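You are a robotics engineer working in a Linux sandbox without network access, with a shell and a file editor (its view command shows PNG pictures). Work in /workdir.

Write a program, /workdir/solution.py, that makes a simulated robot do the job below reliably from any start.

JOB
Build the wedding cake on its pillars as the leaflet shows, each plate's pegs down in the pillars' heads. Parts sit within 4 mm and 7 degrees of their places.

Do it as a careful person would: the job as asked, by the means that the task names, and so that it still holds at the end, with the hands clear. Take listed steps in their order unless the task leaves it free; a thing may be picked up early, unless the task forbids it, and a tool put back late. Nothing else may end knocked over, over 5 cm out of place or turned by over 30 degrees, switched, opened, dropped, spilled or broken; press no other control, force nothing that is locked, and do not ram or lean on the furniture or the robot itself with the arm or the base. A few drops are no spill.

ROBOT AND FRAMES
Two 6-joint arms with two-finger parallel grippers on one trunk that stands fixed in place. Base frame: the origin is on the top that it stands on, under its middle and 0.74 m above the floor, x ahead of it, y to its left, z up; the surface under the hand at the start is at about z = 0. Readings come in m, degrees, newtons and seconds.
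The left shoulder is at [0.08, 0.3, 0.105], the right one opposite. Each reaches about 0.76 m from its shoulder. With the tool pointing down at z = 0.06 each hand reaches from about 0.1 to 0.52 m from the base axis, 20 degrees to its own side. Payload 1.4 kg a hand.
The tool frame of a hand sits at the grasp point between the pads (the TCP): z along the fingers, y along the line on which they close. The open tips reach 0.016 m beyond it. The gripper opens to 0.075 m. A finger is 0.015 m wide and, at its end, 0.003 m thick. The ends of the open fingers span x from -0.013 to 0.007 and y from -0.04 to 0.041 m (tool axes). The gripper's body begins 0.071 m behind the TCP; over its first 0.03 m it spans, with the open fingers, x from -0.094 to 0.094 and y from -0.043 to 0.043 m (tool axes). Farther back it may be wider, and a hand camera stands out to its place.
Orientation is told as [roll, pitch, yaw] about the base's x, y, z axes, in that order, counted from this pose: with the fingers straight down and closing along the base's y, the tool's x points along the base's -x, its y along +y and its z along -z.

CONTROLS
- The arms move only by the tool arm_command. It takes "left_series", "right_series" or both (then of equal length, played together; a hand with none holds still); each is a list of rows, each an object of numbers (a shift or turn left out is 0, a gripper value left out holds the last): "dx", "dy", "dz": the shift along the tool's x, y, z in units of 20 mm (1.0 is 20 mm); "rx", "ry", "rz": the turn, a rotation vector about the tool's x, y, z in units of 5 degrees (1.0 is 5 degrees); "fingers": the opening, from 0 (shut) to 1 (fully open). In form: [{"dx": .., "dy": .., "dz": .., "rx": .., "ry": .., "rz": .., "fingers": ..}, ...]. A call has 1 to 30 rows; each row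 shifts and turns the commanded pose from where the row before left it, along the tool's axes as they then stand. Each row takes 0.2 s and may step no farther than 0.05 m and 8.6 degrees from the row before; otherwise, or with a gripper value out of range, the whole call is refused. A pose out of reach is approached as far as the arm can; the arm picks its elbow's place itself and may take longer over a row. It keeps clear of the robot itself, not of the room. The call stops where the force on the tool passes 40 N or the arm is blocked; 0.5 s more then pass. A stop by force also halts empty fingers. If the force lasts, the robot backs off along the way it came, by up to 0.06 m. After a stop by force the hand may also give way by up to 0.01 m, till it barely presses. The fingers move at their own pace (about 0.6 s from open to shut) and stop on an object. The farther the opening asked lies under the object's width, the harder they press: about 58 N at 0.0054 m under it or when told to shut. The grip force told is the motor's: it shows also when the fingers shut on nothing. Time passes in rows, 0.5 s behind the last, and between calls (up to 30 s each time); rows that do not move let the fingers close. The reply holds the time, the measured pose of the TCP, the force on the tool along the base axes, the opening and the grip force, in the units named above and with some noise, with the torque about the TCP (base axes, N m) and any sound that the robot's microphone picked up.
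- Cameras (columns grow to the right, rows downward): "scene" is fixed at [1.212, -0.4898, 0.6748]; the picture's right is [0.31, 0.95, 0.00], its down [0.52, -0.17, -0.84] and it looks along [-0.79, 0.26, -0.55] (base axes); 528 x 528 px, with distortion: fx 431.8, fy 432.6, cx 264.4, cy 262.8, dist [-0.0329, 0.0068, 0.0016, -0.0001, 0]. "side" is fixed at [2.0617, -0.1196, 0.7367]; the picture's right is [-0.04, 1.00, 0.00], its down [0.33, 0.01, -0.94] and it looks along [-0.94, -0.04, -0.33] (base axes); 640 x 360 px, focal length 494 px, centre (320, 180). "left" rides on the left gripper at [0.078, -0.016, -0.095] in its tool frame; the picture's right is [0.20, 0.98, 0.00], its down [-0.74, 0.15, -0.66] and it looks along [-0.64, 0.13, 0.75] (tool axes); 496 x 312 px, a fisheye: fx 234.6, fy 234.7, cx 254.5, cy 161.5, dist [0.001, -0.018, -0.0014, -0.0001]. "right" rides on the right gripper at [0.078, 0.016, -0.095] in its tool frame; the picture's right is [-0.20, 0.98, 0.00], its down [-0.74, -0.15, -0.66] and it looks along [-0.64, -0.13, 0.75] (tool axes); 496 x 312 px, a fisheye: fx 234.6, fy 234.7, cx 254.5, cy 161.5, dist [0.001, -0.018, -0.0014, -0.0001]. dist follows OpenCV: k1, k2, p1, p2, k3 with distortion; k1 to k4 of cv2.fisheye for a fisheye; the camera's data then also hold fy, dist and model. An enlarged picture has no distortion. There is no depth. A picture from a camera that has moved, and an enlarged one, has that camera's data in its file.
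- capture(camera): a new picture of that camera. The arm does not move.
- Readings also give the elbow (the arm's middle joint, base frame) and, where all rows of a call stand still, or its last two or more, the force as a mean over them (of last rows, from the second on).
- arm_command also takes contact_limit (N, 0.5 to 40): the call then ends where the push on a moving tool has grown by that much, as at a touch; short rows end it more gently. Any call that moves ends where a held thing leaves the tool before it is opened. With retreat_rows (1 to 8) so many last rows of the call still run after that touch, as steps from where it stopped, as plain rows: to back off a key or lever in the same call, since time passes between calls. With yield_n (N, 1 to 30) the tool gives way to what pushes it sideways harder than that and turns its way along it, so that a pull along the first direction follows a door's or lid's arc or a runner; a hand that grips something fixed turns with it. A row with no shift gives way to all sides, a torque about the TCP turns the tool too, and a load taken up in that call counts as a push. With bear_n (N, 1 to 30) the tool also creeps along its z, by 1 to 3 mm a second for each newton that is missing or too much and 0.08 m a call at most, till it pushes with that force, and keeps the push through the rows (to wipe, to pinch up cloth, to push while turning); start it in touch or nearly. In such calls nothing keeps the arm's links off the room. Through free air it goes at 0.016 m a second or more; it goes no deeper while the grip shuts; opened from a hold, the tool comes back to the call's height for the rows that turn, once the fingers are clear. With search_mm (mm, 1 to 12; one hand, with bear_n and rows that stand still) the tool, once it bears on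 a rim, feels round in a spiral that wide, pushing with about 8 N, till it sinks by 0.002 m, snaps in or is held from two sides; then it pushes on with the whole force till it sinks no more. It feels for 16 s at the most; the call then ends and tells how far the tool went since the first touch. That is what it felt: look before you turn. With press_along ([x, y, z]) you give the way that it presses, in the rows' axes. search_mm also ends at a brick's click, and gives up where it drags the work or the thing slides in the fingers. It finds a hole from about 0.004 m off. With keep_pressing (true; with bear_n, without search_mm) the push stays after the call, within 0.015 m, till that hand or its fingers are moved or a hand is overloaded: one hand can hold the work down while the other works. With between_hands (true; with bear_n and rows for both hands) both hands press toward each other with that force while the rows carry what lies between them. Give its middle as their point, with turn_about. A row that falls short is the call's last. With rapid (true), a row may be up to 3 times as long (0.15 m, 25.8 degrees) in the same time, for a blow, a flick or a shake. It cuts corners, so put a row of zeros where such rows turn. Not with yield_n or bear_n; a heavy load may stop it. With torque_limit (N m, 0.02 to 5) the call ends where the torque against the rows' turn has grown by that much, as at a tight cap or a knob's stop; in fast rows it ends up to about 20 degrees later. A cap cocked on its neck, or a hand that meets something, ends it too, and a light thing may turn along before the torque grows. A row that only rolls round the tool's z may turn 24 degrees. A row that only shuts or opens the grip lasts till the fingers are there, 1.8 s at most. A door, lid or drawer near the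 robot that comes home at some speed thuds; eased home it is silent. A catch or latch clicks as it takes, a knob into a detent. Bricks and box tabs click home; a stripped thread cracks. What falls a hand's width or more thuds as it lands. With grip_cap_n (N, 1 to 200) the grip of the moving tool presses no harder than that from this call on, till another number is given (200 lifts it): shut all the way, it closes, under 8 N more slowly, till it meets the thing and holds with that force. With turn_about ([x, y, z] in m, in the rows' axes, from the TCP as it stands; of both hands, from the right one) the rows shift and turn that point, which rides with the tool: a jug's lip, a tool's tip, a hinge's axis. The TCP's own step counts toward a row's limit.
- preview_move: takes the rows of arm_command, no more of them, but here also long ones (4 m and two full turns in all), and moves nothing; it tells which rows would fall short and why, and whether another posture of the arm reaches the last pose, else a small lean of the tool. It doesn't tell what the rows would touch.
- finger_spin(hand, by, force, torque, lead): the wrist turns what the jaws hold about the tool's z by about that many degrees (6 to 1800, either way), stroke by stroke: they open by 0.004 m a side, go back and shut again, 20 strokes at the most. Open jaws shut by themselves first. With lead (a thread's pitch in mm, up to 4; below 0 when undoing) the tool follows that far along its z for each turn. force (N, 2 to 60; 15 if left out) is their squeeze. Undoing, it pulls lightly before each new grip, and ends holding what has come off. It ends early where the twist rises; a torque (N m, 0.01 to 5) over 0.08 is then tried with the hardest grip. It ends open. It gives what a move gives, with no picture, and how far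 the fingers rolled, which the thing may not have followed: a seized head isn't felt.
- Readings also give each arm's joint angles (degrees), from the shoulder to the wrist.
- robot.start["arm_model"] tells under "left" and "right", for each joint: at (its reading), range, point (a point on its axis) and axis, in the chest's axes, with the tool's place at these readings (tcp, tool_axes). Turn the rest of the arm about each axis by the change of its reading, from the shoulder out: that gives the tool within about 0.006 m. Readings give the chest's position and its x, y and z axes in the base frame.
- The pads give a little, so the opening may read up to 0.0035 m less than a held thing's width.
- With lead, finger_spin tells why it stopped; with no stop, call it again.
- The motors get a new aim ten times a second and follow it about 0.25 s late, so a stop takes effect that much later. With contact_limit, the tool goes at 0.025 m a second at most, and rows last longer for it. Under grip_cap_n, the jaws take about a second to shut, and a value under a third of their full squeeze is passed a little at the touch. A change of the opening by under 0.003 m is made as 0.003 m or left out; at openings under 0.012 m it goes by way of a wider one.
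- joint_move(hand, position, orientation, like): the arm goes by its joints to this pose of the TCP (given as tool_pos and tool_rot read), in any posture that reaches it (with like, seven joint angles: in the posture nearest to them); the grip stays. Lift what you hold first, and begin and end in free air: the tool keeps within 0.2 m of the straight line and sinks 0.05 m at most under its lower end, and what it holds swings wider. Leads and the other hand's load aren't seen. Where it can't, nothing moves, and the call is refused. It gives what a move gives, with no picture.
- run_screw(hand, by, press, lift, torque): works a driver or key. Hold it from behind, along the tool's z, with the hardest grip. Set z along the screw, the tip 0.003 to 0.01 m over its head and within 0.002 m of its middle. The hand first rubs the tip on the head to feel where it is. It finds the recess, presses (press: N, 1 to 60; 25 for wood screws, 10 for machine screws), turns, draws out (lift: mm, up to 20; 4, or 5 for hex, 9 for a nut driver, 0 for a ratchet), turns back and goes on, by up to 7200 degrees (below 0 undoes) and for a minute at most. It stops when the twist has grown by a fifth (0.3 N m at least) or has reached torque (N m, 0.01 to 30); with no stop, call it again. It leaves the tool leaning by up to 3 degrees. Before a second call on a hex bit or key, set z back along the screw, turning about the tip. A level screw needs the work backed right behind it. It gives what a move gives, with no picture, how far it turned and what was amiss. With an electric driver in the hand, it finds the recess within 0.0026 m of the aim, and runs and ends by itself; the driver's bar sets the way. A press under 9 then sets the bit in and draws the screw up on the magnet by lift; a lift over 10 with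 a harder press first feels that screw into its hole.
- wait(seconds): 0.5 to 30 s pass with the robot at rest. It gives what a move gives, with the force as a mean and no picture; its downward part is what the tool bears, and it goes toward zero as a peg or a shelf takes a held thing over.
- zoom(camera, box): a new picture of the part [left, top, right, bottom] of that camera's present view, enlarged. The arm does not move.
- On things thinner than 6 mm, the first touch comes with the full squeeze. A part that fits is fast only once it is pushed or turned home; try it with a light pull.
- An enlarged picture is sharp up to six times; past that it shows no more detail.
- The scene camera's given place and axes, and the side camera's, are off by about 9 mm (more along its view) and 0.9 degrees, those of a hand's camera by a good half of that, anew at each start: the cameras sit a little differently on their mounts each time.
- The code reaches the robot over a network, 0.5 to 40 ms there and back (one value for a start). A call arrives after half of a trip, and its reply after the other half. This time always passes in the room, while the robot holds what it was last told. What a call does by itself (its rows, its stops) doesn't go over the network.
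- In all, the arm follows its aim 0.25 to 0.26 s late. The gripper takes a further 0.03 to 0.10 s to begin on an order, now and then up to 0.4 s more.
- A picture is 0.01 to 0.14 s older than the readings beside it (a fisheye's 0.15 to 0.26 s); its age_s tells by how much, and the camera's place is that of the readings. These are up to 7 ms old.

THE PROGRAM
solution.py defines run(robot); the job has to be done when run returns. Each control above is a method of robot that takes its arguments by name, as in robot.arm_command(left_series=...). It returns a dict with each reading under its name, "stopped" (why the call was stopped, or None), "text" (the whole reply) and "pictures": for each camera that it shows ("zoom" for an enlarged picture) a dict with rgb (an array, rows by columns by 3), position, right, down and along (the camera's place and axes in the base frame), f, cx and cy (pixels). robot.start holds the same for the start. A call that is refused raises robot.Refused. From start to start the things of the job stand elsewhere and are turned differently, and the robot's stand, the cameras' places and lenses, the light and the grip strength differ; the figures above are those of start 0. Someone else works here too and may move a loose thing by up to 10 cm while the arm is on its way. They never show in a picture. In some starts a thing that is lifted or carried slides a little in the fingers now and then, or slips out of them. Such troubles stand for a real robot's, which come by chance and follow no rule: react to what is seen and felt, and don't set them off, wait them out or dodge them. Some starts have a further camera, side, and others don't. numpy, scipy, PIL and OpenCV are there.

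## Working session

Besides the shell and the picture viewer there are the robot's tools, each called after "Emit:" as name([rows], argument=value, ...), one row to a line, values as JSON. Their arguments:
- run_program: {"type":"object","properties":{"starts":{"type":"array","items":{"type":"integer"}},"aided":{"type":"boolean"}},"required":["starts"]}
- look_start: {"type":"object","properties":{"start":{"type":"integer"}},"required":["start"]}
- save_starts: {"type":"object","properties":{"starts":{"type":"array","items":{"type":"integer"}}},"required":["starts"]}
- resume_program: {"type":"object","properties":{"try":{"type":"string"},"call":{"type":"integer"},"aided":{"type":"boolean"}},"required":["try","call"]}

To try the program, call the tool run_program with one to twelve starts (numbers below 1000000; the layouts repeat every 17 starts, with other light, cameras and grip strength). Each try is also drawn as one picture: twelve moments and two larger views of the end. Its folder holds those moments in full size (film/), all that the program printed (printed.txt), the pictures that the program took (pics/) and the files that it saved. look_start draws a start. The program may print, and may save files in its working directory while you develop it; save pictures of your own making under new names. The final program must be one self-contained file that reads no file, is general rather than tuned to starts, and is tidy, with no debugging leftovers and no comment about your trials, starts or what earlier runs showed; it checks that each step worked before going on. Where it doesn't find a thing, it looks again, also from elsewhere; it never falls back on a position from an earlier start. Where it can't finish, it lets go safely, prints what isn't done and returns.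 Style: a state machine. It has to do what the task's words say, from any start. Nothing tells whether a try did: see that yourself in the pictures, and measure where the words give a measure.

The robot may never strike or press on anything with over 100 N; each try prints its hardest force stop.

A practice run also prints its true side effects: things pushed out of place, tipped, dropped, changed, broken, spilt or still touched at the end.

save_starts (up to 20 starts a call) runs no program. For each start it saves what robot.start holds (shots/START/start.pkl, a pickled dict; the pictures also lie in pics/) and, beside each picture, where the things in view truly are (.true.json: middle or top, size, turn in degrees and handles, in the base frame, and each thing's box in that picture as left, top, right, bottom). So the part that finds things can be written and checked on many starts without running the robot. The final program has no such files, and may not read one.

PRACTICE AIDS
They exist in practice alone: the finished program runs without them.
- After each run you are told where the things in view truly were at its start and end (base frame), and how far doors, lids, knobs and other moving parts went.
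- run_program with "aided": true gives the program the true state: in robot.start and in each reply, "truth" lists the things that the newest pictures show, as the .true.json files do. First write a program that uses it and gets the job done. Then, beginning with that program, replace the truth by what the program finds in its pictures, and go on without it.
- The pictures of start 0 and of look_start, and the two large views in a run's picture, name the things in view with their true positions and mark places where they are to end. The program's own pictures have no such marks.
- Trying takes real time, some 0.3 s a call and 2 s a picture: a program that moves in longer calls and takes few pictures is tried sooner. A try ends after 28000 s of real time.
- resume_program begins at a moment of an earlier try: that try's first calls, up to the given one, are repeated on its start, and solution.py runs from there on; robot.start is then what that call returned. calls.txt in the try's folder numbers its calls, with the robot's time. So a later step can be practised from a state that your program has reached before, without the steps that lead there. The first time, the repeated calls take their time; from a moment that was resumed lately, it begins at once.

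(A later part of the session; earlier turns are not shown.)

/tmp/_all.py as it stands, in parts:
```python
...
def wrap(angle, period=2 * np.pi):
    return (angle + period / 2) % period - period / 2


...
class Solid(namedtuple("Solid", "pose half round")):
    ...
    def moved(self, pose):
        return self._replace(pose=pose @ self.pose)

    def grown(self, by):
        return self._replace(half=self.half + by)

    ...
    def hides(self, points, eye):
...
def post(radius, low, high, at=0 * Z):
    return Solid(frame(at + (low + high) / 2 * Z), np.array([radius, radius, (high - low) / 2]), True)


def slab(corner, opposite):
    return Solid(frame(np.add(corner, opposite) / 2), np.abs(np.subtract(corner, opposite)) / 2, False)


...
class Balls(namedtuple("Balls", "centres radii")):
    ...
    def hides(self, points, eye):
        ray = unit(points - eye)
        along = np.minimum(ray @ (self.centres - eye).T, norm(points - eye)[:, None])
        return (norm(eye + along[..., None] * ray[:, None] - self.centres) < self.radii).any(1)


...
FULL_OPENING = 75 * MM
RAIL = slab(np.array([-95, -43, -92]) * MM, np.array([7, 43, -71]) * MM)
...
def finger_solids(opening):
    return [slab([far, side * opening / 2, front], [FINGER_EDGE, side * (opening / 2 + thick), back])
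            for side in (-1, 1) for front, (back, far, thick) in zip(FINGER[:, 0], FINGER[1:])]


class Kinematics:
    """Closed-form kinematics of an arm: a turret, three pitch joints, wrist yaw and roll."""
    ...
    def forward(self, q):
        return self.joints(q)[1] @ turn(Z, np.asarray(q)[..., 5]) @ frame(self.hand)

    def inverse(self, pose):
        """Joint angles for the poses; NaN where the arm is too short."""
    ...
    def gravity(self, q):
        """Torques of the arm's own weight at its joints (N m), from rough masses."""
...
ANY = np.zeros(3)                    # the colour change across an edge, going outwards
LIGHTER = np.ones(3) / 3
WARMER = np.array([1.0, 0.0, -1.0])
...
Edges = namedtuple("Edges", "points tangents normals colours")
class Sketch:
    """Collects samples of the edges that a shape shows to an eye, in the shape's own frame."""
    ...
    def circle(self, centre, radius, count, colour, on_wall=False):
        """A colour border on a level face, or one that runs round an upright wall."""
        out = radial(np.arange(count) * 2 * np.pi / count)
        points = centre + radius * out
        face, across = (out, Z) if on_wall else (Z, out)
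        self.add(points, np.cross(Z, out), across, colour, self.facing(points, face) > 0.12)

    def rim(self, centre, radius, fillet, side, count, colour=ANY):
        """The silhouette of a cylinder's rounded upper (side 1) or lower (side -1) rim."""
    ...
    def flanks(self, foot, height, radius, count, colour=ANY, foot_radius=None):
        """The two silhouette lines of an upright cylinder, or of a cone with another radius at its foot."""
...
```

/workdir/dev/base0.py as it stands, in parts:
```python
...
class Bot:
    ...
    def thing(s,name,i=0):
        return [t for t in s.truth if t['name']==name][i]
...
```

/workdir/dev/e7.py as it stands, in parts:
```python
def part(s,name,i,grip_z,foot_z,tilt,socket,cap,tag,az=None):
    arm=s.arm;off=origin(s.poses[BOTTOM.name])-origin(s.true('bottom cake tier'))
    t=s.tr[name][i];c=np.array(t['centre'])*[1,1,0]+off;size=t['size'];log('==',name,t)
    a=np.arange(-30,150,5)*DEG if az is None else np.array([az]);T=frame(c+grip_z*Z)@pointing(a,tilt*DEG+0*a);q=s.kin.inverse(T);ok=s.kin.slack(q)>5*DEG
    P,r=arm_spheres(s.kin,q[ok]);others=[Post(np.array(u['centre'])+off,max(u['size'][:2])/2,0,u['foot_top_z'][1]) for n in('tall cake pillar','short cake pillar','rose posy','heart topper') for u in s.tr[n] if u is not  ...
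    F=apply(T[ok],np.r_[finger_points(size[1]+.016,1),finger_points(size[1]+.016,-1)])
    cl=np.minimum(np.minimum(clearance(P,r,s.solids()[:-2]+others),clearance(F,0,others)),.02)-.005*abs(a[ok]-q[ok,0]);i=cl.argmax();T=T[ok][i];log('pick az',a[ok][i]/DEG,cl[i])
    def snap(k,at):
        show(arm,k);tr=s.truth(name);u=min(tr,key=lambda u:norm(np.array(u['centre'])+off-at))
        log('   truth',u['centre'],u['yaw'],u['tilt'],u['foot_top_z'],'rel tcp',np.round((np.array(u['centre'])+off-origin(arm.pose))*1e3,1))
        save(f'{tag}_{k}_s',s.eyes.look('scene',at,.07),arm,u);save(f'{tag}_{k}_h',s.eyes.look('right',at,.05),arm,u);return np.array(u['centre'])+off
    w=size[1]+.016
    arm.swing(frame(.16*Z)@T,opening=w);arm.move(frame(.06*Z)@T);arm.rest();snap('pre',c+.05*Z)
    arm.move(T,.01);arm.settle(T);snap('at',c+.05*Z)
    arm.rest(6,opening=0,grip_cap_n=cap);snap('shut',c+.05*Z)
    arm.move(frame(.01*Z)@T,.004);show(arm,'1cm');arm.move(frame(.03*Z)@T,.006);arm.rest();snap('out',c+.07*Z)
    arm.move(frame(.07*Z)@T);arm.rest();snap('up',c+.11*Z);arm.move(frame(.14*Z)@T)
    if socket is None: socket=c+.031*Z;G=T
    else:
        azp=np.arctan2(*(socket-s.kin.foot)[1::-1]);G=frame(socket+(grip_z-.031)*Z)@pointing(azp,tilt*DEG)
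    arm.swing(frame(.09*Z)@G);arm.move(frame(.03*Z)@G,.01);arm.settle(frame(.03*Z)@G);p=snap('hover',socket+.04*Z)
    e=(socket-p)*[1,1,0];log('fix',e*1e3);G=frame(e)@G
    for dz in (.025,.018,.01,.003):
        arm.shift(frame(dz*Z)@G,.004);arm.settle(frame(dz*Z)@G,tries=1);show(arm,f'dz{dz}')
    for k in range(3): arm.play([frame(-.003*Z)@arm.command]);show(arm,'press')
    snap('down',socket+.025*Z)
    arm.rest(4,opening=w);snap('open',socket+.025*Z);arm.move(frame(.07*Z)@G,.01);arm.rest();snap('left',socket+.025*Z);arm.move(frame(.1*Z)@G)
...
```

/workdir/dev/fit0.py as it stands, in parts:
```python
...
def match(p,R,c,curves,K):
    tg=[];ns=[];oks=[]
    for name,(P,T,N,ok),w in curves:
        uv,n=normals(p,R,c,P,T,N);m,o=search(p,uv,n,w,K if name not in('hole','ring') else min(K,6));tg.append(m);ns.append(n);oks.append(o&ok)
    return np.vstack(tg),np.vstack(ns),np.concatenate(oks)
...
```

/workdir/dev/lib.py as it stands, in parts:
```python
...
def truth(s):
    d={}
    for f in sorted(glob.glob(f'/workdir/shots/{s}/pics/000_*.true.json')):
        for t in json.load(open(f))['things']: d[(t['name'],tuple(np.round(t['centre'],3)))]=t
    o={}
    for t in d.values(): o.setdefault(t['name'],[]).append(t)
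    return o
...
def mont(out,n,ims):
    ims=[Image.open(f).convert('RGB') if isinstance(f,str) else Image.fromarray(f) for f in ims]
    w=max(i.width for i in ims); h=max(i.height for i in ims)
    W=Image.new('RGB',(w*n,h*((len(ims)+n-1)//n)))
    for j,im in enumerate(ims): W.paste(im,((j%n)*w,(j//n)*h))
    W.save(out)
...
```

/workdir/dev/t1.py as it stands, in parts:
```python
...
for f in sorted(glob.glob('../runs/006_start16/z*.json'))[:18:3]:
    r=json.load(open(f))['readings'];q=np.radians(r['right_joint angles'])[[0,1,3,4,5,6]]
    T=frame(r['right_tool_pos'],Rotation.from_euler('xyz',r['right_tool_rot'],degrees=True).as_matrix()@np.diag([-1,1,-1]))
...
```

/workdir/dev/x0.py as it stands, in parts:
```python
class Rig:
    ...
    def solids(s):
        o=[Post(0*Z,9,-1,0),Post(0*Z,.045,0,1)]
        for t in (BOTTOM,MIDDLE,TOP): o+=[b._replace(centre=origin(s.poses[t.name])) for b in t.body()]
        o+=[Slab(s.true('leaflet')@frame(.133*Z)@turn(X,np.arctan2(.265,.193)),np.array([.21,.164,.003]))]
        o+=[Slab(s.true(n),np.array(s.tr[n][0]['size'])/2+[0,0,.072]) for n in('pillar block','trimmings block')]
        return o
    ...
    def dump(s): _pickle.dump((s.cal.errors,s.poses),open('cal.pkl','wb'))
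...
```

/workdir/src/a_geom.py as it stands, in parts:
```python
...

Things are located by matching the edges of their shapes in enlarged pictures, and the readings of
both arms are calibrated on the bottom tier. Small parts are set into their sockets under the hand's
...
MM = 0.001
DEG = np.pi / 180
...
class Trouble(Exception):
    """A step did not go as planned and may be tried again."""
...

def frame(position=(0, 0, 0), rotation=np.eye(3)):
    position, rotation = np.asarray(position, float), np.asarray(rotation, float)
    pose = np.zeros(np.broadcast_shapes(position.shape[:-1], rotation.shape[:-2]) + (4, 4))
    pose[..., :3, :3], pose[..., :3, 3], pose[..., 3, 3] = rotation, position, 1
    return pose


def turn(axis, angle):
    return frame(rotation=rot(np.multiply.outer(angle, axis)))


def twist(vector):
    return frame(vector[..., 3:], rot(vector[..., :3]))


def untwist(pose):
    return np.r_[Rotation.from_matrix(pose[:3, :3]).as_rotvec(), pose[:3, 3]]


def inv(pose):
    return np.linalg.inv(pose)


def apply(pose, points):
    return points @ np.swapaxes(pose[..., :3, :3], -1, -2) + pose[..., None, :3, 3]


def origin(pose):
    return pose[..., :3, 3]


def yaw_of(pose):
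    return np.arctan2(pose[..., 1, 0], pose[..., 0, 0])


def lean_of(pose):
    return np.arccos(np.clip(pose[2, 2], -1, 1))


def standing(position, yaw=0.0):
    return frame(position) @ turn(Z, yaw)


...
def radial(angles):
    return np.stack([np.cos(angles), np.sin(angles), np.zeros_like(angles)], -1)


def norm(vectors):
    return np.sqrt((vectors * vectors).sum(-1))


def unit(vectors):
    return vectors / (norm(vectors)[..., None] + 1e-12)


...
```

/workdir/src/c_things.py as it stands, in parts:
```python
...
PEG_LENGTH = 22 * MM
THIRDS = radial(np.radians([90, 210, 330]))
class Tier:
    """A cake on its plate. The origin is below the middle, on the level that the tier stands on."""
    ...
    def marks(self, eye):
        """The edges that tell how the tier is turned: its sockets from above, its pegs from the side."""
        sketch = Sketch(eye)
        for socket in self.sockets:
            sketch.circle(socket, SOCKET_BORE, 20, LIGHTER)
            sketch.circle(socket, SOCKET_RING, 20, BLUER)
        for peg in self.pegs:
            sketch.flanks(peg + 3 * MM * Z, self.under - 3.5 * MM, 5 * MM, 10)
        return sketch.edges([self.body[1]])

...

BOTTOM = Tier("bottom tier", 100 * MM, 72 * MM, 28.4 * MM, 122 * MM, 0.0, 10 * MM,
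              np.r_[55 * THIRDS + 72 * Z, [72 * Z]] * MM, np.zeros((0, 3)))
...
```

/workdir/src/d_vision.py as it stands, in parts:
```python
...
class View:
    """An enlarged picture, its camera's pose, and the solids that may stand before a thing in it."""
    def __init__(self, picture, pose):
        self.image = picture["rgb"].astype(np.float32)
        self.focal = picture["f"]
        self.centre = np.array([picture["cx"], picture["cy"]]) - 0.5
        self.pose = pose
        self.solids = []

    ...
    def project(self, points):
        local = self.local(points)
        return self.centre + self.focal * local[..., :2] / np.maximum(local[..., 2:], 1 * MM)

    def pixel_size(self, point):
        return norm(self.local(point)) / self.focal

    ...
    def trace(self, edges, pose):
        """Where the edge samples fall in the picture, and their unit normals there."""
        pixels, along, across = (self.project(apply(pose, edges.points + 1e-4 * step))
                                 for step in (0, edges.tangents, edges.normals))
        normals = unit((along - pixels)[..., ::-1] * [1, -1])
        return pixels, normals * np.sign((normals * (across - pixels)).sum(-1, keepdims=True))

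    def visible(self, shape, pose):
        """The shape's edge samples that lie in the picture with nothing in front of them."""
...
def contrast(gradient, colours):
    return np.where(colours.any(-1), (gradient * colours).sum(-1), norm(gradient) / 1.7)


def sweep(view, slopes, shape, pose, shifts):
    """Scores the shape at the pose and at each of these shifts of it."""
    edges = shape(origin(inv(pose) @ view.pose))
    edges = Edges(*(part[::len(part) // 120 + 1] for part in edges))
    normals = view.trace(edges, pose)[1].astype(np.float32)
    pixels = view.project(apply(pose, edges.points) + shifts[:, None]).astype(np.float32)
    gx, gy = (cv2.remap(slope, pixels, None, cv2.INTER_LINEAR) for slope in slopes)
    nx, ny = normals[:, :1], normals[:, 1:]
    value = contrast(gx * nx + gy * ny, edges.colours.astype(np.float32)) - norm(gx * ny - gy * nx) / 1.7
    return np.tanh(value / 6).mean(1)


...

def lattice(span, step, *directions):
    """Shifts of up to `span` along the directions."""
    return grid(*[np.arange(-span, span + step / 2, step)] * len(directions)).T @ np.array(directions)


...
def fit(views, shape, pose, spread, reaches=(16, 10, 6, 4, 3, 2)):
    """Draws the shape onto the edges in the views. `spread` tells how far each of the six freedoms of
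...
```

View /tmp/m.png

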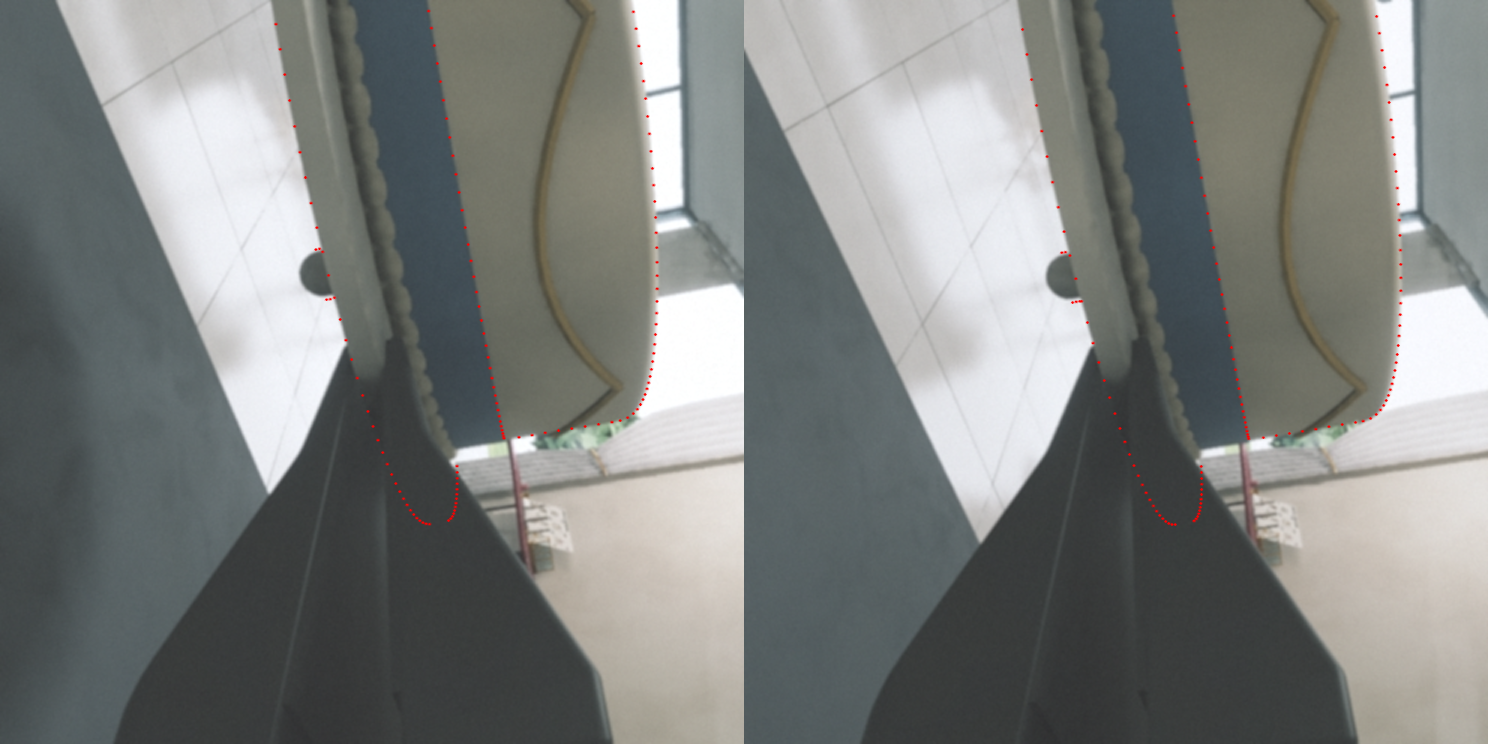

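```bash
cd /workdir; python3 - <<'EOF'
s=open('src/c_things.py').read()
s=s.replace("""            sketch.flanks(peg + 3 * MM * Z, self.under - 3.5 * MM, 5 * MM, 10)
""","""            sketch.flanks(peg + 5 * MM * Z, self.under - 5.5 * MM, 5 * MM, 5)
            sketch.rim(peg, 5 * MM, 4.9 * MM, -1, 48)
""")
s=s[:s.index("BOTTOM = Tier")]+'''class Part:
    """A small part on a peg. The origin is where it rests on a socket's rim."""

    symmetry = None
    feet = [post(5.2 * MM, -PEG_LENGTH, 0)]

    def __init__(self, name, height, body, core):
        self.name, self.height, self.body, self.core = name, height, body, core
        self.middle, self.reach = (height - PEG_LENGTH) / 2 * Z, height / 2 + 22 * MM

    def edges(self, eye):
        sketch = Sketch(eye)
        sketch.flanks(-15.9 * MM * Z, 15 * MM, 5.15 * MM, 10)
        sketch.flanks(-21.5 * MM * Z, 5.6 * MM, 5.15 * MM, 5, foot_radius=2.1 * MM)
        self.draw(sketch)
        return sketch.edges(self.core)


class Pillar(Part):
    def __init__(self, name, height):
        core = [post(8.5 * MM, 0, height - 4 * MM), post(11 * MM, 0.5 * MM, 4 * MM),
                post(11 * MM, height - 8 * MM, height - 4.5 * MM)]
        body = [post(9.5 * MM, 0, height), post(12 * MM, 0, 5 * MM), post(12 * MM, height - 7 * MM, height)]
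        super().__init__(name, height, body, core)

    def draw(self, sketch):
        top = self.height
        sketch.flanks(8 * MM * Z, top - 19 * MM, 9.1 * MM, 16, foot_radius=9.5 * MM)
        for low, high in ((2.1 * MM, 4.1 * MM), (top - 6.5 * MM, top - 4.25 * MM)):
            sketch.circle(low * Z, 12 * MM, 32, WARMER, on_wall=True)
            sketch.circle(high * Z, 12 * MM, 32, -WARMER, on_wall=True)
        sketch.rim(top * Z, 12 * MM, 0.3 * MM, 1, 40)
        sketch.rim(0 * Z, 12 * MM, 0.3 * MM, -1, 40)
        if sketch.eye[2] - top > 0.55 * norm(sketch.eye[:2]):
            sketch.circle((top - 2.5 * MM) * Z, 5.8 * MM, 24, LIGHTER)


class Posy(Part):
    def __init__(self):
        super().__init__("rose posy", 39 * MM, [post(11 * MM, 0, 18 * MM), post(22 * MM, 18 * MM, 39 * MM)],
                         [post(10 * MM, 0.5 * MM, 12 * MM), post(19 * MM, 19 * MM, 30 * MM)])

    def draw(self, sketch):
        sketch.flanks(1 * MM * Z, 9 * MM, 11 * MM, 8)
        sketch.rim(0 * Z, 11 * MM, 0.4 * MM, -1, 48)


class Heart(Part):
    symmetry = 180 * DEG

    def __init__(self):
        wire = slab(np.array([-25, -2.5, 24]) * MM, np.array([25, 2.5, 55]) * MM)
        super().__init__("heart topper", 55 * MM, [post(11 * MM, 0, 12 * MM), wire], [post(10 * MM, 0.5 * MM, 11 * MM)])

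    def draw(self, sketch):
        sketch.flanks(1 * MM * Z, 9 * MM, 11 * MM, 8)
        sketch.rim(0 * Z, 11 * MM, 0.3 * MM, -1, 48)
        sketch.rim(12 * MM * Z, 11 * MM, 1.5 * MM, 1, 48)
        t = np.linspace(0.35, np.pi - 0.55, 19)
        height = 34.8 + 1.39 * (13 * np.cos(t) - 5 * np.cos(2 * t) - 2 * np.cos(3 * t) - np.cos(4 * t))
        for side in (-1, 1):
            sketch.wire(np.c_[side * 22.6 * np.sin(t) ** 3, 0 * t, height] * MM, 2.4 * MM)


class Block:
    """A wooden block with holes that the parts stand in."""

    symmetry, height, feet = 360 * DEG, 31 * MM, []

    def __init__(self, name, length, width, parts):
        self.name = name
        self.parts = [(kind, np.array([x * MM, y * MM, self.height])) for kind, x, y in parts]
        self.body = [slab([-length / 2, -width / 2, 0], [length / 2, width / 2, self.height])]
        self.middle, self.reach = 35 * MM * Z, np.hypot(length, width) / 2 + 15 * MM

    def edges(self, eye):
        sketch = Sketch(eye)
        sketch.box(self.body[0], 3 * MM, -WARMER)
        return sketch.edges()

    outline = edges


class Leaflet:
    """A board that leans back from its lower edge."""

    name, symmetry, feet = "leaflet", 360 * DEG, []
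    middle, reach = 0.133 * Z, 0.3
    body = [slab([-0.21, -0.164, -0.002], [0.21, 0.164, 0.002]).moved(frame(middle) @ turn(X, 54 * DEG))]

    def edges(self, eye):
        sketch = Sketch(eye)
        sketch.box(self.body[0], 8 * MM, ANY)
        return sketch.edges()

    outline = edges


BOTTOM = Tier("bottom tier", 100 * MM, 72 * MM, 28.4 * MM, 122 * MM, 0.0, 10 * MM,
              np.r_[55 * THIRDS + 72 * Z, [72 * Z]] * MM, np.zeros((0, 3)))
MIDDLE = Tier("middle tier", 68 * MM, 67 * MM, 33.4 * MM, 86 * MM, 11 * MM, 17 * MM,
              (34 * THIRDS + 67 * Z) * MM, 55 * MM * THIRDS)
TOP = Tier("top tier", 40 * MM, 62 * MM, 33.6 * MM, 58 * MM, 11 * MM, 17 * MM,
           np.array([62 * MM * Z]), 34 * MM * THIRDS)
TALL, SHORT, POSY, HEART = Pillar("tall pillar", 56 * MM), Pillar("short pillar", 40 * MM), Posy(), Heart()
PILLAR_BLOCK = Block("pillar block", 160 * MM, 100 * MM,
                     [(kind, x, y) for kind, y in ((TALL, 30), (SHORT, -30)) for x in (-60, 0, 60)])
TRIMMINGS_BLOCK = Block("trimmings block", 140 * MM, 50 * MM, [(POSY, -45, 0), (HEART, 45, 0)])
LEAFLET = Leaflet()
'''
open('src/c_things.py','w').write(s)
s=open('src/a_geom.py').read()
s=s.replace("""    return np.r_[Rotation.from_matrix(pose[:3, :3]).as_rotvec(), pose[:3, 3]]""","""    return np.concatenate([Rotation.from_matrix(pose[..., :3, :3]).as_rotvec(), pose[..., :3, 3]], -1)""")
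open('src/a_geom.py','w').write(s)
EOF
cat > src/e_arm.py <<'EOF'


# ---------------------------------------------------------------- calibration

Sighting = namedtuple("Sighting", "joints camera seen target of_fingers weight")


def weight_of(found, floor):
    """Turns a fit's misfit into standard deviations; `floor` is the least error of its position."""
    covariance = inv(found.information + np.eye(6)) + np.diag([0.1 * DEG] * 3 + [floor] * 3) ** 2
    return np.linalg.cholesky(inv(covariance)).T


class Calibration:
    """The errors of an arm's readings: of its camera's mount, its foot, and its joints' zeros and sag."""

    MOUNT, FOOT, OFFSET, SAG = (slice(6 * i, 6 * i + 6) for i in range(4))
    SPREAD = np.r_[[0.008] * 3, [0.004] * 3, [0.015] * 6, [0.04] * 6, 1e-6, 0.001, 0.001, 0.005, 0.007, 1e-6]

    def __init__(self, kinematics):
        self.kinematics = kinematics
        self.errors = np.zeros(24)
        self.sightings = []

    @property
    def base(self):
        return frame(self.kinematics.foot) @ twist(self.errors[self.FOOT]) @ frame(-self.kinematics.foot)

    def bend(self, q):
        return self.errors[self.OFFSET] + self.errors[self.SAG] * self.kinematics.gravity(q)

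    def tool(self, q):
        """The true poses of the tool at these joint readings."""
        return self.base @ self.kinematics.forward(q + self.bend(q))

    def joints(self, pose):
        """The joint readings at which the tool truly has these poses; NaN where it is out of reach."""
        q = self.kinematics.inverse(inv(self.base) @ pose)
        known = np.nan_to_num(q)
        return q - self.bend(known - self.bend(known))

    def spheres(self, q):
        centres, radii = self.kinematics.spheres(q + self.bend(q))
        return apply(self.base, centres), radii

    def camera(self, stated, q):
        return self.tool(q) @ inv(self.kinematics.forward(q)) @ stated @ twist(self.errors[self.MOUNT])

    def add(self, view, found, target=None):
        """Notes how a thing with a known pose, or else the hand's own fingers, appeared in a view."""
        fingers = target is None
        self.sightings.append(Sighting(view.joints, view.stated, inv(view.pose) @ found.pose,
                                       np.eye(4) if fingers else target, fingers,
                                       weight_of(found, 0.1 * MM if fingers else 0.5 * MM)))
        noted = Sighting(*map(np.array, zip(*self.sightings)))

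        def misfits(errors):
            self.errors = errors
            targets = np.where(noted.of_fingers[:, None, None], self.tool(noted.joints), noted.target)
            misses = untwist(inv(self.camera(noted.camera, noted.joints) @ noted.seen) @ targets)
            return np.r_[(noted.weight @ misses[..., None]).ravel(), errors / self.SPREAD]

        self.errors = least_squares(misfits, self.errors, loss="soft_l1", f_scale=2, ftol=1e-4, x_scale=self.SPREAD).x


# ---------------------------------------------------------------- moving an arm

class Link:
    """Calls the robot and keeps its latest readings."""

    def __init__(self, robot):
        self.robot, self.reply = robot, robot.start

    def call(self, control, **arguments):
        try:
            self.reply = getattr(self.robot, control)(**arguments)
        except self.robot.Refused as refusal:
            raise Trouble(f"{control} was refused: {refusal}") from None
        return self.reply


class Arm:
    """Moves one arm. The poses given to it are true ones; it keeps track of the commanded pose."""

    def __init__(self, link, side):
        start = link.robot.start
        self.link, self.side = link, side
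        self.kinematics = Kinematics(start["arm_model"][side], np.array(start["chest position"]))
        self.calibration = Calibration(self.kinematics)
        self.command = self.reading
        self.mount = inv(self.reading) @ stated_pose(start["pictures"][side])

    @property
    def reading(self):
        angles = Rotation.from_euler("xyz", self.link.reply[self.side + "_tool_rot"], degrees=True)
        return frame(self.link.reply[self.side + "_tool_pos"], angles.as_matrix()) @ turn(Y, np.pi)

    @property
    def joints(self):
        return self.kinematics.inverse(self.reading)

    @property
    def pose(self):
        return self.calibration.tool(self.joints)

    @property
    def opening(self):
        return self.link.reply[self.side + "_grip_width"]

    def hand_solids(self):
        pose = self.pose
        return [solid.moved(pose) for solid in finger_solids(self.opening) + [RAIL]]

    def solids(self):
        return self.hand_solids() + [Balls(*self.calibration.spheres(self.joints))]

    def slack(self, poses):
        return self.kinematics.slack(self.calibration.joints(poses))

    def reading_for(self, pose):
        if self.slack(pose) < -3 * DEG:
            raise Trouble(f"a pose is out of the {self.side} arm's reach")
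        return self.kinematics.forward(self.calibration.joints(pose))

    def play(self, commands, opening=None, **options):
        """Runs through commanded poses, one row each."""
        for first in range(0, len(commands), 30):
            rows = []
            for pose in commands[first:first + 30]:
                step = untwist(inv(self.command) @ pose)
                values = np.r_[step[:3] / (5 * DEG), step[3:] / (20 * MM)]
                rows.append(dict(zip(("rx", "ry", "rz", "dx", "dy", "dz"), map(float, values))))
                self.command = pose
            if opening is not None:
                rows[0]["fingers"] = float(min(opening / FULL_OPENING, 1))
            reply = self.link.call("arm_command", **{self.side + "_series": rows}, **options)
            if reply["stopped"] or "out of reach" in reply["text"]:
                self.command = self.reading
                raise Trouble(f"the {self.side} arm stopped: {reply['stopped'] or 'out of reach'}")

    def rest(self, rows=1, opening=None, **options):
        self.play([self.command] * rows, opening, **options)

    def line(self, command, pace, **options):
        """Goes straight to a commanded pose, by at most `pace` metres a row."""
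        step = untwist(inv(self.command) @ command)
        count = rows_for(step[None], pace)
        self.play([self.command @ twist(step * (i + 1) / count) for i in range(count)], **options)

    def swing(self, stops, pace, **options):
        """Goes through sets of joint angles, with all joints turning evenly between them."""
        commands = []
        for start, end in zip([self.kinematics.inverse(self.command), *stops], stops):
            path = self.kinematics.forward(np.linspace(start, end, 41))
            count = rows_for(untwist(inv(path[:-1]) @ path[1:]), pace)
            commands += list(self.kinematics.forward(np.linspace(start, end, count + 1)[1:]))
        self.play(commands, **options)

    def shift(self, pose, pace=10 * MM, **options):
        """Goes straight to a pose, keeping the command's lead over the joints' friction."""
        self.line(self.command @ inv(self.reading) @ self.reading_for(pose), pace, **options)

    def settle(self, pose, tries=4, tolerance=0.6 * MM):
        """Trims the command until the tool rests at the pose."""
        wanted = self.reading_for(pose)
        for _ in range(tries):
            miss = untwist(inv(self.reading) @ wanted)
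            if norm(miss[3:]) < tolerance and norm(miss[:3]) < 0.7 * DEG:
                break
            self.line(self.command @ twist(miss * np.repeat([0.7, 0.9], 3)), 10 * MM)


def rows_for(steps, pace):
    most = max(norm(steps[:, 3:]).max() / pace, norm(steps[:, :3]).max() / min(5 * pace, 7 * DEG))
    return int(len(steps) * most) + 1
EOF
cat > src/f_eyes.py <<'EOF'


# ---------------------------------------------------------------- taking pictures

def stated_pose(picture):
    axes = Rotation.from_matrix(np.array([picture["right"], picture["down"], picture["along"]]).T)
    return frame(picture["position"], axes.as_matrix())


class Eyes:
    """Takes enlarged pictures with a hand's camera or, where no arm is given, with the scene camera."""

    def __init__(self, link, arms):
        self.link, self.arms = link, arms
        self.lenses = link.robot.start["pictures"]
        self.scene = stated_pose(self.lenses["scene"])

    def pose(self, arm):
        return arm.calibration.camera(arm.reading @ arm.mount, arm.joints) if arm else self.scene

    def box(self, lens, middle, radius):
        """The part of a camera's whole picture that shows a ball, given in the camera's frame."""
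        sideways = np.linalg.svd(middle[None])[2][1:]
        rays = middle + radius * radial(np.arange(12) * np.pi / 6)[:, :2] @ sideways
        angles = np.arctan2(norm(rays[:, :2]), rays[:, 2])
        spans = angles if lens.get("model") == "fisheye" else np.tan(np.minimum(angles, 1.4))
        pixels = [lens["cx"], lens["cy"]] + lens["f"] * unit(rays[:, :2]) * spans[:, None]
        size = np.array(lens["rgb"].shape[1::-1])
        low = np.clip(pixels.min(0), 0, size - 24)
        return [int(v) for v in (*low, *np.clip(pixels.max(0), low + 24, size))]

    def look(self, arm, centre, radius):
        camera = arm.side if arm else "scene"
        box = self.box(self.lenses[camera], origin(inv(self.pose(arm)) @ frame(centre)), radius)
        picture = self.link.call("zoom", camera=camera, box=box)["pictures"]["zoom"]
        stated = stated_pose(picture)
        if arm:
            view = View(picture, arm.calibration.camera(stated, arm.joints))
            view.stated, view.joints = stated, arm.joints
        else:
            view = View(picture, self.scene @ inv(stated_pose(self.lenses["scene"])) @ stated)
        for other in self.arms:
            view.arms += [solid.grown(0.7 * MM) for solid in other.hand_solids()] if other is arm else other.solids()
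        view.solids = view.arms
        return view
EOF
sed -i 's/        self.solids = \[\]/        self.arms, self.solids = [], []/' src/d_vision.py
cat > dev/devhooks.py <<'EOF'


# ---- dev hooks
import json as _json, pickle as _pickle, time as _time
from PIL import Image as _Image
np.set_printoptions(precision=4,suppress=True,linewidth=200)
_LOG=open('log.txt','w')
def log(*a): print(*a,file=_LOG); _LOG.flush()
def save(name,view,arm=None,truth=None):
    _Image.fromarray(view.image.astype(np.uint8)).save(name+'.png')
    d=dict(f=view.focal,cx=view.centre[0]+.5,cy=view.centre[1]+.5,pose=view.pose.tolist(),truth=truth)
    if arm: d.update(tool=arm.pose.tolist(),reading=arm.reading.tolist(),opening=arm.opening,errors=arm.calibration.errors.tolist())
    _json.dump(d,open(name+'.json','w'))
def overlay(view,items,scale=1):
    im=cv2.resize(view.image.astype(np.uint8),None,fx=scale,fy=scale,interpolation=cv2.INTER_CUBIC)
    for shape,pose in items:
        e=view.visible(shape,pose)
        if len(e.points):
            for u in view.trace(e,pose)[0]: cv2.circle(im,(int(((u[0]+.5)*scale-.5)*16),int(((u[1]+.5)*scale-.5)*16)),12,(255,0,0),-1,cv2.LINE_AA,4)
    return im
def fmt(T): return f'{np.round(origin(T)*1e3,1)} yaw {np.degrees(yaw_of(T)):.1f} lean {np.degrees(lean_of(T)):.2f}'
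def diff(A,B):
    return f'{np.round((origin(A)-origin(B))*1e3,1)} {np.round(np.degrees(Rotation.from_matrix(A[:3,:3]@B[:3,:3].T).as_rotvec()),2)}'
def show(arm,tag=''):
    r=arm.link.reply;s=arm.side; log(tag,s,'t',r['time'],'p',np.round(origin(arm.pose)*1e3,1),'read-cmd',diff(arm.reading,arm.command),'F',r[s+'_force'],'T',r[s+'_torque'],'w',r[s+'_grip_width'],r[s+'_finger_force'],r['stopped'] or '')
EOF
cd dev; cat > t11.py <<'EOF'
from lib import *
class R:
    def __init__(s,n): s.start=start(n)
for n in range(17):
    t=truth(n);o=[]
    for b,names in (('pillar block',('tall cake pillar','short cake pillar')),('trimmings block',('rose posy','heart topper'))):
        B=standing(np.array(t[b][0]['centre'])*[1,1,0],np.radians(t[b][0]['yaw']))
        for nm in names: o.append(sorted(tuple(np.round(origin(inv(B)@frame(u['centre']))[:2]*200).astype(int)*5) for u in t.get(nm,[])))
    print(n,str(o).replace('np.int64','').replace('(','').replace(')',''),t['heart topper'][0]['yaw']-t['trimmings block'][0]['yaw'],np.round(start(n)['pictures']['scene']['position'],2))
L=Link(R(0))
for side in ('right','left'):
    a=Arm(L,side);print(np.degrees(a.joints),L.reply[side+'_joint angles'],diff(a.pose,a.reading),np.degrees(a.kinematics.limits[0]),fmt(a.mount))
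    for q in ([0,-20,70,60,90,0],[0,-30,75,65,90,0],[0,-10,65,70,90,0]):
        T=a.kinematics.forward(np.radians(q));print(q,origin(T),180-np.degrees(lean_of(T)),a.kinematics.joints(np.radians(q))[0][1])
EOF
python3 t11.py
```

```text
0 [[-60, 30, 0, 30, 60, 30], [-60, -30, 0, -30, 60, -30], [-45, 0], [45, 0]] 0.0 [ 1.21 -0.49  0.67]
1 [[-60, 30, 0, 30, 60, 30], [-60, -30, 0, -30, 60, -30], [-45, 0], [45, 0]] 0.0 [ 1.23 -0.59  0.7 ]
2 [[-60, 30, 0, 30, 60, 30], [-60, -30, 0, -30, 60, -30], [-45, 0], [45, 0]] 0.0 [ 1.03 -0.23  0.9 ]
3 [[-60, 30, 0, 30, 60, 30], [-60, -30, 0, -30, 60, -30], [-45, 0], [45, 0]] 0.0 [ 1.13 -0.26  0.91]
4 [[-60, 30, 0, 30, 60, 30], [-60, -30, 0, -30, 60, -30], [-45, 0], [45, 0]] 0.0 [ 1.18 -0.47  0.65]
5 [[-60, 30, 0, 30, 60, 30], [-60, -30, 0, -30, 60, -30], [-45, 0], [45, 0]] 0.0 [ 1.2  -0.33  0.68]
6 [[-60, 30, 0, 30, 60, 30], [-60, -30, 0, -30, 60, -30], [-45, 0], [45, 0]] 0.0 [ 1.18 -0.42  0.82]
7 [[-60, 30, 0, 30, 60, 30], [-60, -30, 0, -30, 60, -30], [-45, 0], [45, 0]] 0.0 [ 1.01 -0.36  0.89]
8 [[-60, 30, 0, 30, 60, 30], [-60, -30, 0, -30, 60, -30], [-45, 0], [45, 0]] 0.0 [ 0.99 -0.37  0.98]
9 [[-60, 30, 0, 30, 60, 30], [-60, -30, 0, -30, 60, -30], [-45, 0], [45, 0]] 0.0 [ 1.15 -0.35  0.89]
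10 [[-60, 30, 0, 30, 60, 30], [-60, -30, 0, -30, 60, -30], [-45, 0], [45, 0]] 0.0 [ 1.11 -0.42  0.92]
11 [[-60, 30, 0, 30, 60, 30], [-60, -30, 0, -30, 60, -30], [-45, 0], [45, 0]] 0.0 [ 1.01 -0.27  0.9 ]
12 [[-60, 30, 0, 30, 60, 30], [-60, -30, 0, -30, 60, -30], [-45, 0], [45, 0]] 0.0 [ 1.06 -0.42  0.91]
13 [[-60, 30, 0, 30, 60, 30], [-60, -30, 0, -30, 60, -30], [-45, 0], [45, 0]] 0.0 [1.2  0.09 0.76]
14 [[-60, 30, 0, 30, 60, 30], [-60, -30, 0, -30, 60, -30], [-45, 0], [45, 0]] 0.0 [ 1.16 -0.17  0.86]
15 [[-60, 30, 0, 30, 60, 30], [-60, -30, 0, -30, 60, -30], [-45, 0], [45, 0]] 0.0 [ 1.23 -0.45  0.67]
16 [[-60, 30, 0, 30, 60, 30], [-60, -30, 0, -30, 60, -30], [-45, 0], [45, 0]] 0.0 [ 1.25 -0.25  0.73]
[ 0.2387 24.9352 72.6182 82.5459 89.8994  0.3387] [0.2, 24.9, 0.0, 72.7, 82.5, 89.9, 0.3] [-0.  0. -0.] [ 0. -0.  0.] [-148.  173.] [ 76.9  15.2 -93.7] yaw 101.7 lean 41.05
[0, -20, 70, 60, 90, 0] [ 0.3495 -0.3     0.4329] 70.00000000000001 [-0.0104 -0.3     0.353 ]
[0, -30, 75, 65, 90, 0] [ 0.2895 -0.3     0.4257] 70.0 [-0.0521 -0.3     0.3335]
[0, -10, 65, 70, 90, 0] [ 0.372  -0.3     0.3807] 54.999999999999986 [ 0.034  -0.3     0.3649]
[-0.3023 24.5966 78.184  76.8183 90.1979 -0.3023] [0.3, 24.6, 0.0, 78.3, 76.8, 89.8, 0.3] [-0.  0. -0.] [-0.  0. -0.] [-173.  148.] [ 78.2 -16.2 -95.6] yaw 78.3 lean 40.96
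[0, -20, 70, 60, 90, 0] [0.3495 0.3    0.433 ] 70.00000000000001 [-0.0104  0.3     0.353 ]
[0, -30, 75, 65, 90, 0] [0.2895 0.3    0.4257] 70.0 [-0.0521  0.3     0.3335]
[0, -10, 65, 70, 90, 0] [0.3719 0.3    0.3808] 54.999999999999986 [0.034  0.3    0.3649]
```

```bash
cd /workdir; cat > src/g_world.py <<'EOF'


# ---------------------------------------------------------------- what is where

class Thing:
    """A thing of the job. It stands on the table or goes along with its carrier, a thing or an arm."""

    def __init__(self, kind, carrier=None, local=None):
        self.kind, self.carrier, self.local = kind, carrier, local

    @property
    def pose(self):
        return self.local if self.carrier is None else self.carrier.pose @ self.local

    @property
    def middle(self):
        return origin(self.pose @ frame(self.kind.middle))

    @property
    def root(self):
        return self.carrier.root if isinstance(self.carrier, Thing) else self

    def put(self, pose, carrier=None):
        self.carrier, self.local = carrier, pose if carrier is None else inv(carrier.pose) @ pose

    def solids(self):
        pose = self.pose
        return [solid.moved(pose) for solid in self.kind.body]


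def on_table(pose):
    return standing(origin(pose) * [1, 1, 0], yaw_of(pose))


def lying(view, pose):
    """The pose moved along the line of sight until it is on the table."""
    eye, at = origin(view.pose), origin(pose)
    return standing(eye + (at - eye) * eye[2] / (eye[2] - at[2]), yaw_of(pose))


FIRM = [0.005, 0.005, 0.1, 0.01, 0.01, 0.002]       # how far a fit may stray for a thing that stands
LOOSE = [0.05, 0.05, 0.1, 0.02, 0.02, 0.02]         # ... and where its level is in doubt
FOUND = 0.45                                        # the least support for a thing to count as seen


class World:
    """Keeps the poses of all things and finds them in pictures."""

    TABLE = slab([-2, -2, -1], [2, 2, 0])
    MAST = post(50 * MM, 0, 1)
    AREA = [[x, y, 0] for x in np.arange(0.1, 0.8, 0.2) for y in np.arange(-0.7, 0.3, 0.2)]

    def __init__(self, eyes):
        self.eyes = eyes
        self.tiers = [Thing(kind) for kind in (BOTTOM, MIDDLE, TOP)]
        blocks = [Thing(kind) for kind in (PILLAR_BLOCK, TRIMMINGS_BLOCK)]
        self.parts = [Thing(kind, block, frame(at)) for block in blocks for kind, at in block.kind.parts]
        self.things = self.tiers + blocks + [Thing(LEAFLET)] + self.parts

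    def known(self):
        return [thing for thing in self.things if thing.root.local is not None]

    def group(self, thing):
        """The thing and all that stands on it."""
        return [thing] + [member for other in self.things if other.carrier is thing for member in self.group(other)]

    def solids(self, without=()):
        return [solid for thing in self.known() if thing not in without for solid in thing.solids()]

    def shape(self, thing):
        """The edges of a thing with all that stands on it."""
        def members(member, local):
            above = [members(other, local @ other.local) for other in self.things if other.carrier is member]
            return sum(above, [(member.kind, local)])

        group = members(thing, np.eye(4))

        def shape(eye):
            sketch = Sketch(eye)
            for kind, local in group:
                edges = kind.edges(origin(inv(local) @ frame(eye)))
                points, keep = apply(local, edges.points), True
                for other, place in group:
                    for solid in other.body if place is not local else ():
                        keep &= ~solid.grown(-1 * MM).moved(place).hides(points, eye)
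                sketch.add(points, *(np.array(edges[1:3]) @ local[:3, :3].T), edges.colours, keep)
            return sketch.edges()
        return shape

    def view(self, thing, arm, centre, radius):
        """A picture in which all other things may hide this one."""
        view = self.eyes.look(arm, centre, radius)
        view.solids = view.arms + [solid.grown(-1 * MM) for solid in self.solids(self.group(thing))]
        return view

    def measure(self, thing, arm, span, spread, pose=None, turns=(0,)):
        """Looks for the thing within `span` of where it should be; gives the view and the fit."""
        pose = thing.pose if pose is None else pose
        view = self.view(thing, arm, origin(pose @ frame(thing.kind.middle)), thing.kind.reach + span)
        shape, step = self.shape(thing), max(span / 10, 1 * MM)
        starts = search(view, lambda at: view.visible(shape, at), pose @ turn(Z, np.array(turns)),
                        lattice(span, step, X, Y), step)
        return view, fit([view], shape, starts[0], spread)

    def find(self, thing, arm=None):
        """Searches all the table for a thing; gives the view and the fit of the best match."""
        kind, step = thing.kind, min(thing.kind.reach / 10, 20 * MM)
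        view = self.view(thing, arm, np.array([0.4, -0.2, 0.05]), 0.5)
        yaws = [0] if isinstance(kind, Tier) else np.arange(0, kind.symmetry, 15 * DEG)
        poses = np.array([standing(at, yaw) for at in self.AREA for yaw in yaws])
        places = search(view, lambda at: kind.outline(origin(inv(at) @ view.pose)), poses,
                        lattice(0.1, step, X, Y), step, count=4)
        turns = np.arange(0, kind.symmetry, 4 * DEG) if isinstance(kind, Tier) else np.radians(
            [half + by for half in (0, 180) for by in range(-12, 13, 3)])
        results = []
        for place in places:
            results.append(self.measure(thing, arm, 2 * step, LOOSE, place, turns))
            if results[-1][1].support > 0.7:
                break
        return max(results, key=lambda result: result[1].support * min(result[1].count, 60))
EOF
python3 - <<'EOF'
s=open('/workdir/src/d_vision.py').read()
a=s.index("def sweep(");b=s.index("def lattice(")
s=s[:a]+'''def sweep(view, slopes, edges, pose, shifts):
    """Scores the edges at the pose and at each of these shifts of it."""
    if len(edges.points) < 10:
        return np.full(len(shifts), -1.0)
    edges = Edges(*(part[::len(part) // 150 + 1] for part in edges))
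    normals = view.trace(edges, pose)[1].astype(np.float32)
    pixels = view.project(apply(pose, edges.points) + shifts[:, None]).astype(np.float32)
    gx, gy = (cv2.remap(slope, pixels, None, cv2.INTER_LINEAR) for slope in slopes)
    nx, ny = normals[:, :1], normals[:, 1:]
    value = contrast(gx * nx + gy * ny, edges.colours.astype(np.float32)) - norm(gx * ny - gy * nx) / 1.7
    return np.tanh(value / 6).mean(1)


def search(view, edges_at, poses, shifts, step, count=1):
    """The best of the poses, each tried with each shift; those given lie well apart."""
    slopes = view.slopes(max(0.7 * step / view.pixel_size(origin(poses).mean(0)), 0.8))
    scores = np.concatenate([sweep(view, slopes, edges_at(pose), pose, shifts) for pose in poses])
    places = (origin(poses)[:, None] + shifts).reshape(-1, 3)
    best = []
    for _ in range(count):
        i = scores.argmax()
        best.append(frame(places[i], poses[i // len(shifts), :3, :3]))
        scores[norm(places - places[i]) < 3 * step] = -1
    return best


'''+s[b:]
open('/workdir/src/d_vision.py','w').write(s)
EOF
cat > dev/fake.py <<'EOF'
from lib import *
class Fake:
    Refused=KeyError
    def __init__(s,n): s.start=start(n);s.n=n;s.zooms=0
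    def zoom(s,camera,box):
        L=s.start['pictures'][camera];l,t,r,b=box;s.zooms+=1
        K=np.array([[L['f'],0,L['cx']-.5],[0,L.get('fy',L['f']),L['cy']-.5],[0,0,1]]);D=np.array(L.get('dist',np.zeros(5)))
        c=np.array([((l+r)/2-L['cx'])/L['f'],((t+b)/2-L['cy'])/L['f'],1]);c/=norm(c)
        x=unit(np.cross(Y,c));R=np.array([x,np.cross(c,x),c]);f=L['f']*528/max(r-l,b-t)/c[2]
        mx,my=cv2.initUndistortRectifyMap(K,D,R,np.array([[f,0,263.5],[0,f,263.5],[0,0,1]]),(528,528),cv2.CV_32FC1)
        A=R@np.array([L['right'],L['down'],L['along']])
        return {**s.start,'pictures':{'zoom':dict(rgb=cv2.remap(L['rgb'],mx,my,cv2.INTER_CUBIC,borderMode=cv2.BORDER_REPLICATE),position=L['position'],right=A[0],down=A[1],along=A[2],f=f,cx=264,cy=264)}}
TN=lambda n:n.replace(' tier',' cake tier').replace(' pillar',' cake pillar')
def tpose(t): return standing(np.array(t['centre'])*[1,1,0],np.radians(t['yaw']))
EOF
cat > dev/t12.py <<'EOF'
from fake import *
import time
ims=[]
for n in map(int,sys.argv[1:]):
    R=Fake(n);L=Link(R);arms=[Arm(L,s) for s in('right','left')];W=World(Eyes(L,arms));t=truth(n);o=[]
    for th in W.things[:6]:
        t0=time.time();v,F=W.find(th);P=lying(v,F.pose);T=tpose(t[TN(th.kind.name)][0]);th.put(P)
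        o.append(f'{norm(origin(P)-origin(T))*1e3:4.0f} {np.degrees(wrap(yaw_of(P)-yaw_of(T),th.kind.symmetry)):4.0f} {F.support:.2f} {time.time()-t0:.1f}s')
    print(n,' | '.join(o),R.zooms,flush=True)
    v=W.eyes.look(None,np.array([.4,-.2,.05]),.5);ims.append(overlay(v,[(W.shape(th),th.pose) for th in W.things[:6]]))
mont('/tmp/m.png',3,ims)
EOF
cd dev; python3 t12.py 0 1 2 3 5 13
```

```text
0   35   -0 0.43 2.9s |   23    0 0.44 2.7s |   29   21 0.38 1.8s |   44   -1 0.28 6.9s |   48   -2 0.38 8.0s |  373  101 0.43 2.6s 30
1   18   -1 0.40 2.9s |   13   -0 0.49 2.4s |   12  -17 0.39 1.7s |   28    1 0.23 6.9s |   26    1 0.26 7.7s |  393  123 0.58 2.4s 30
2   24   -1 0.49 2.7s |   21   -0 0.49 2.2s |   21   -2 0.42 2.2s |   29   -1 0.38 7.0s |   30    0 0.33 7.6s |  202  180 0.71 1.6s 27
3    5    0 0.45 2.8s |    7    0 0.44 2.1s |    9  -26 0.38 2.3s |    2    0 0.29 7.0s |    3    1 0.29 7.9s |  205  178 0.77 2.2s 29
5   16    1 0.44 2.9s |   17   -1 0.53 2.6s |   21   25 0.38 2.2s |   10   -1 0.28 6.9s |   18  -12 0.22 7.8s |  406  -87 0.37 2.5s 30
13   24    0 0.43 2.9s |   21    1 0.42 2.2s |   24  -16 0.44 1.7s |   28    0 0.29 7.1s |   30   -0 0.31 7.7s |  665  165 0.50 2.5s 30
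```

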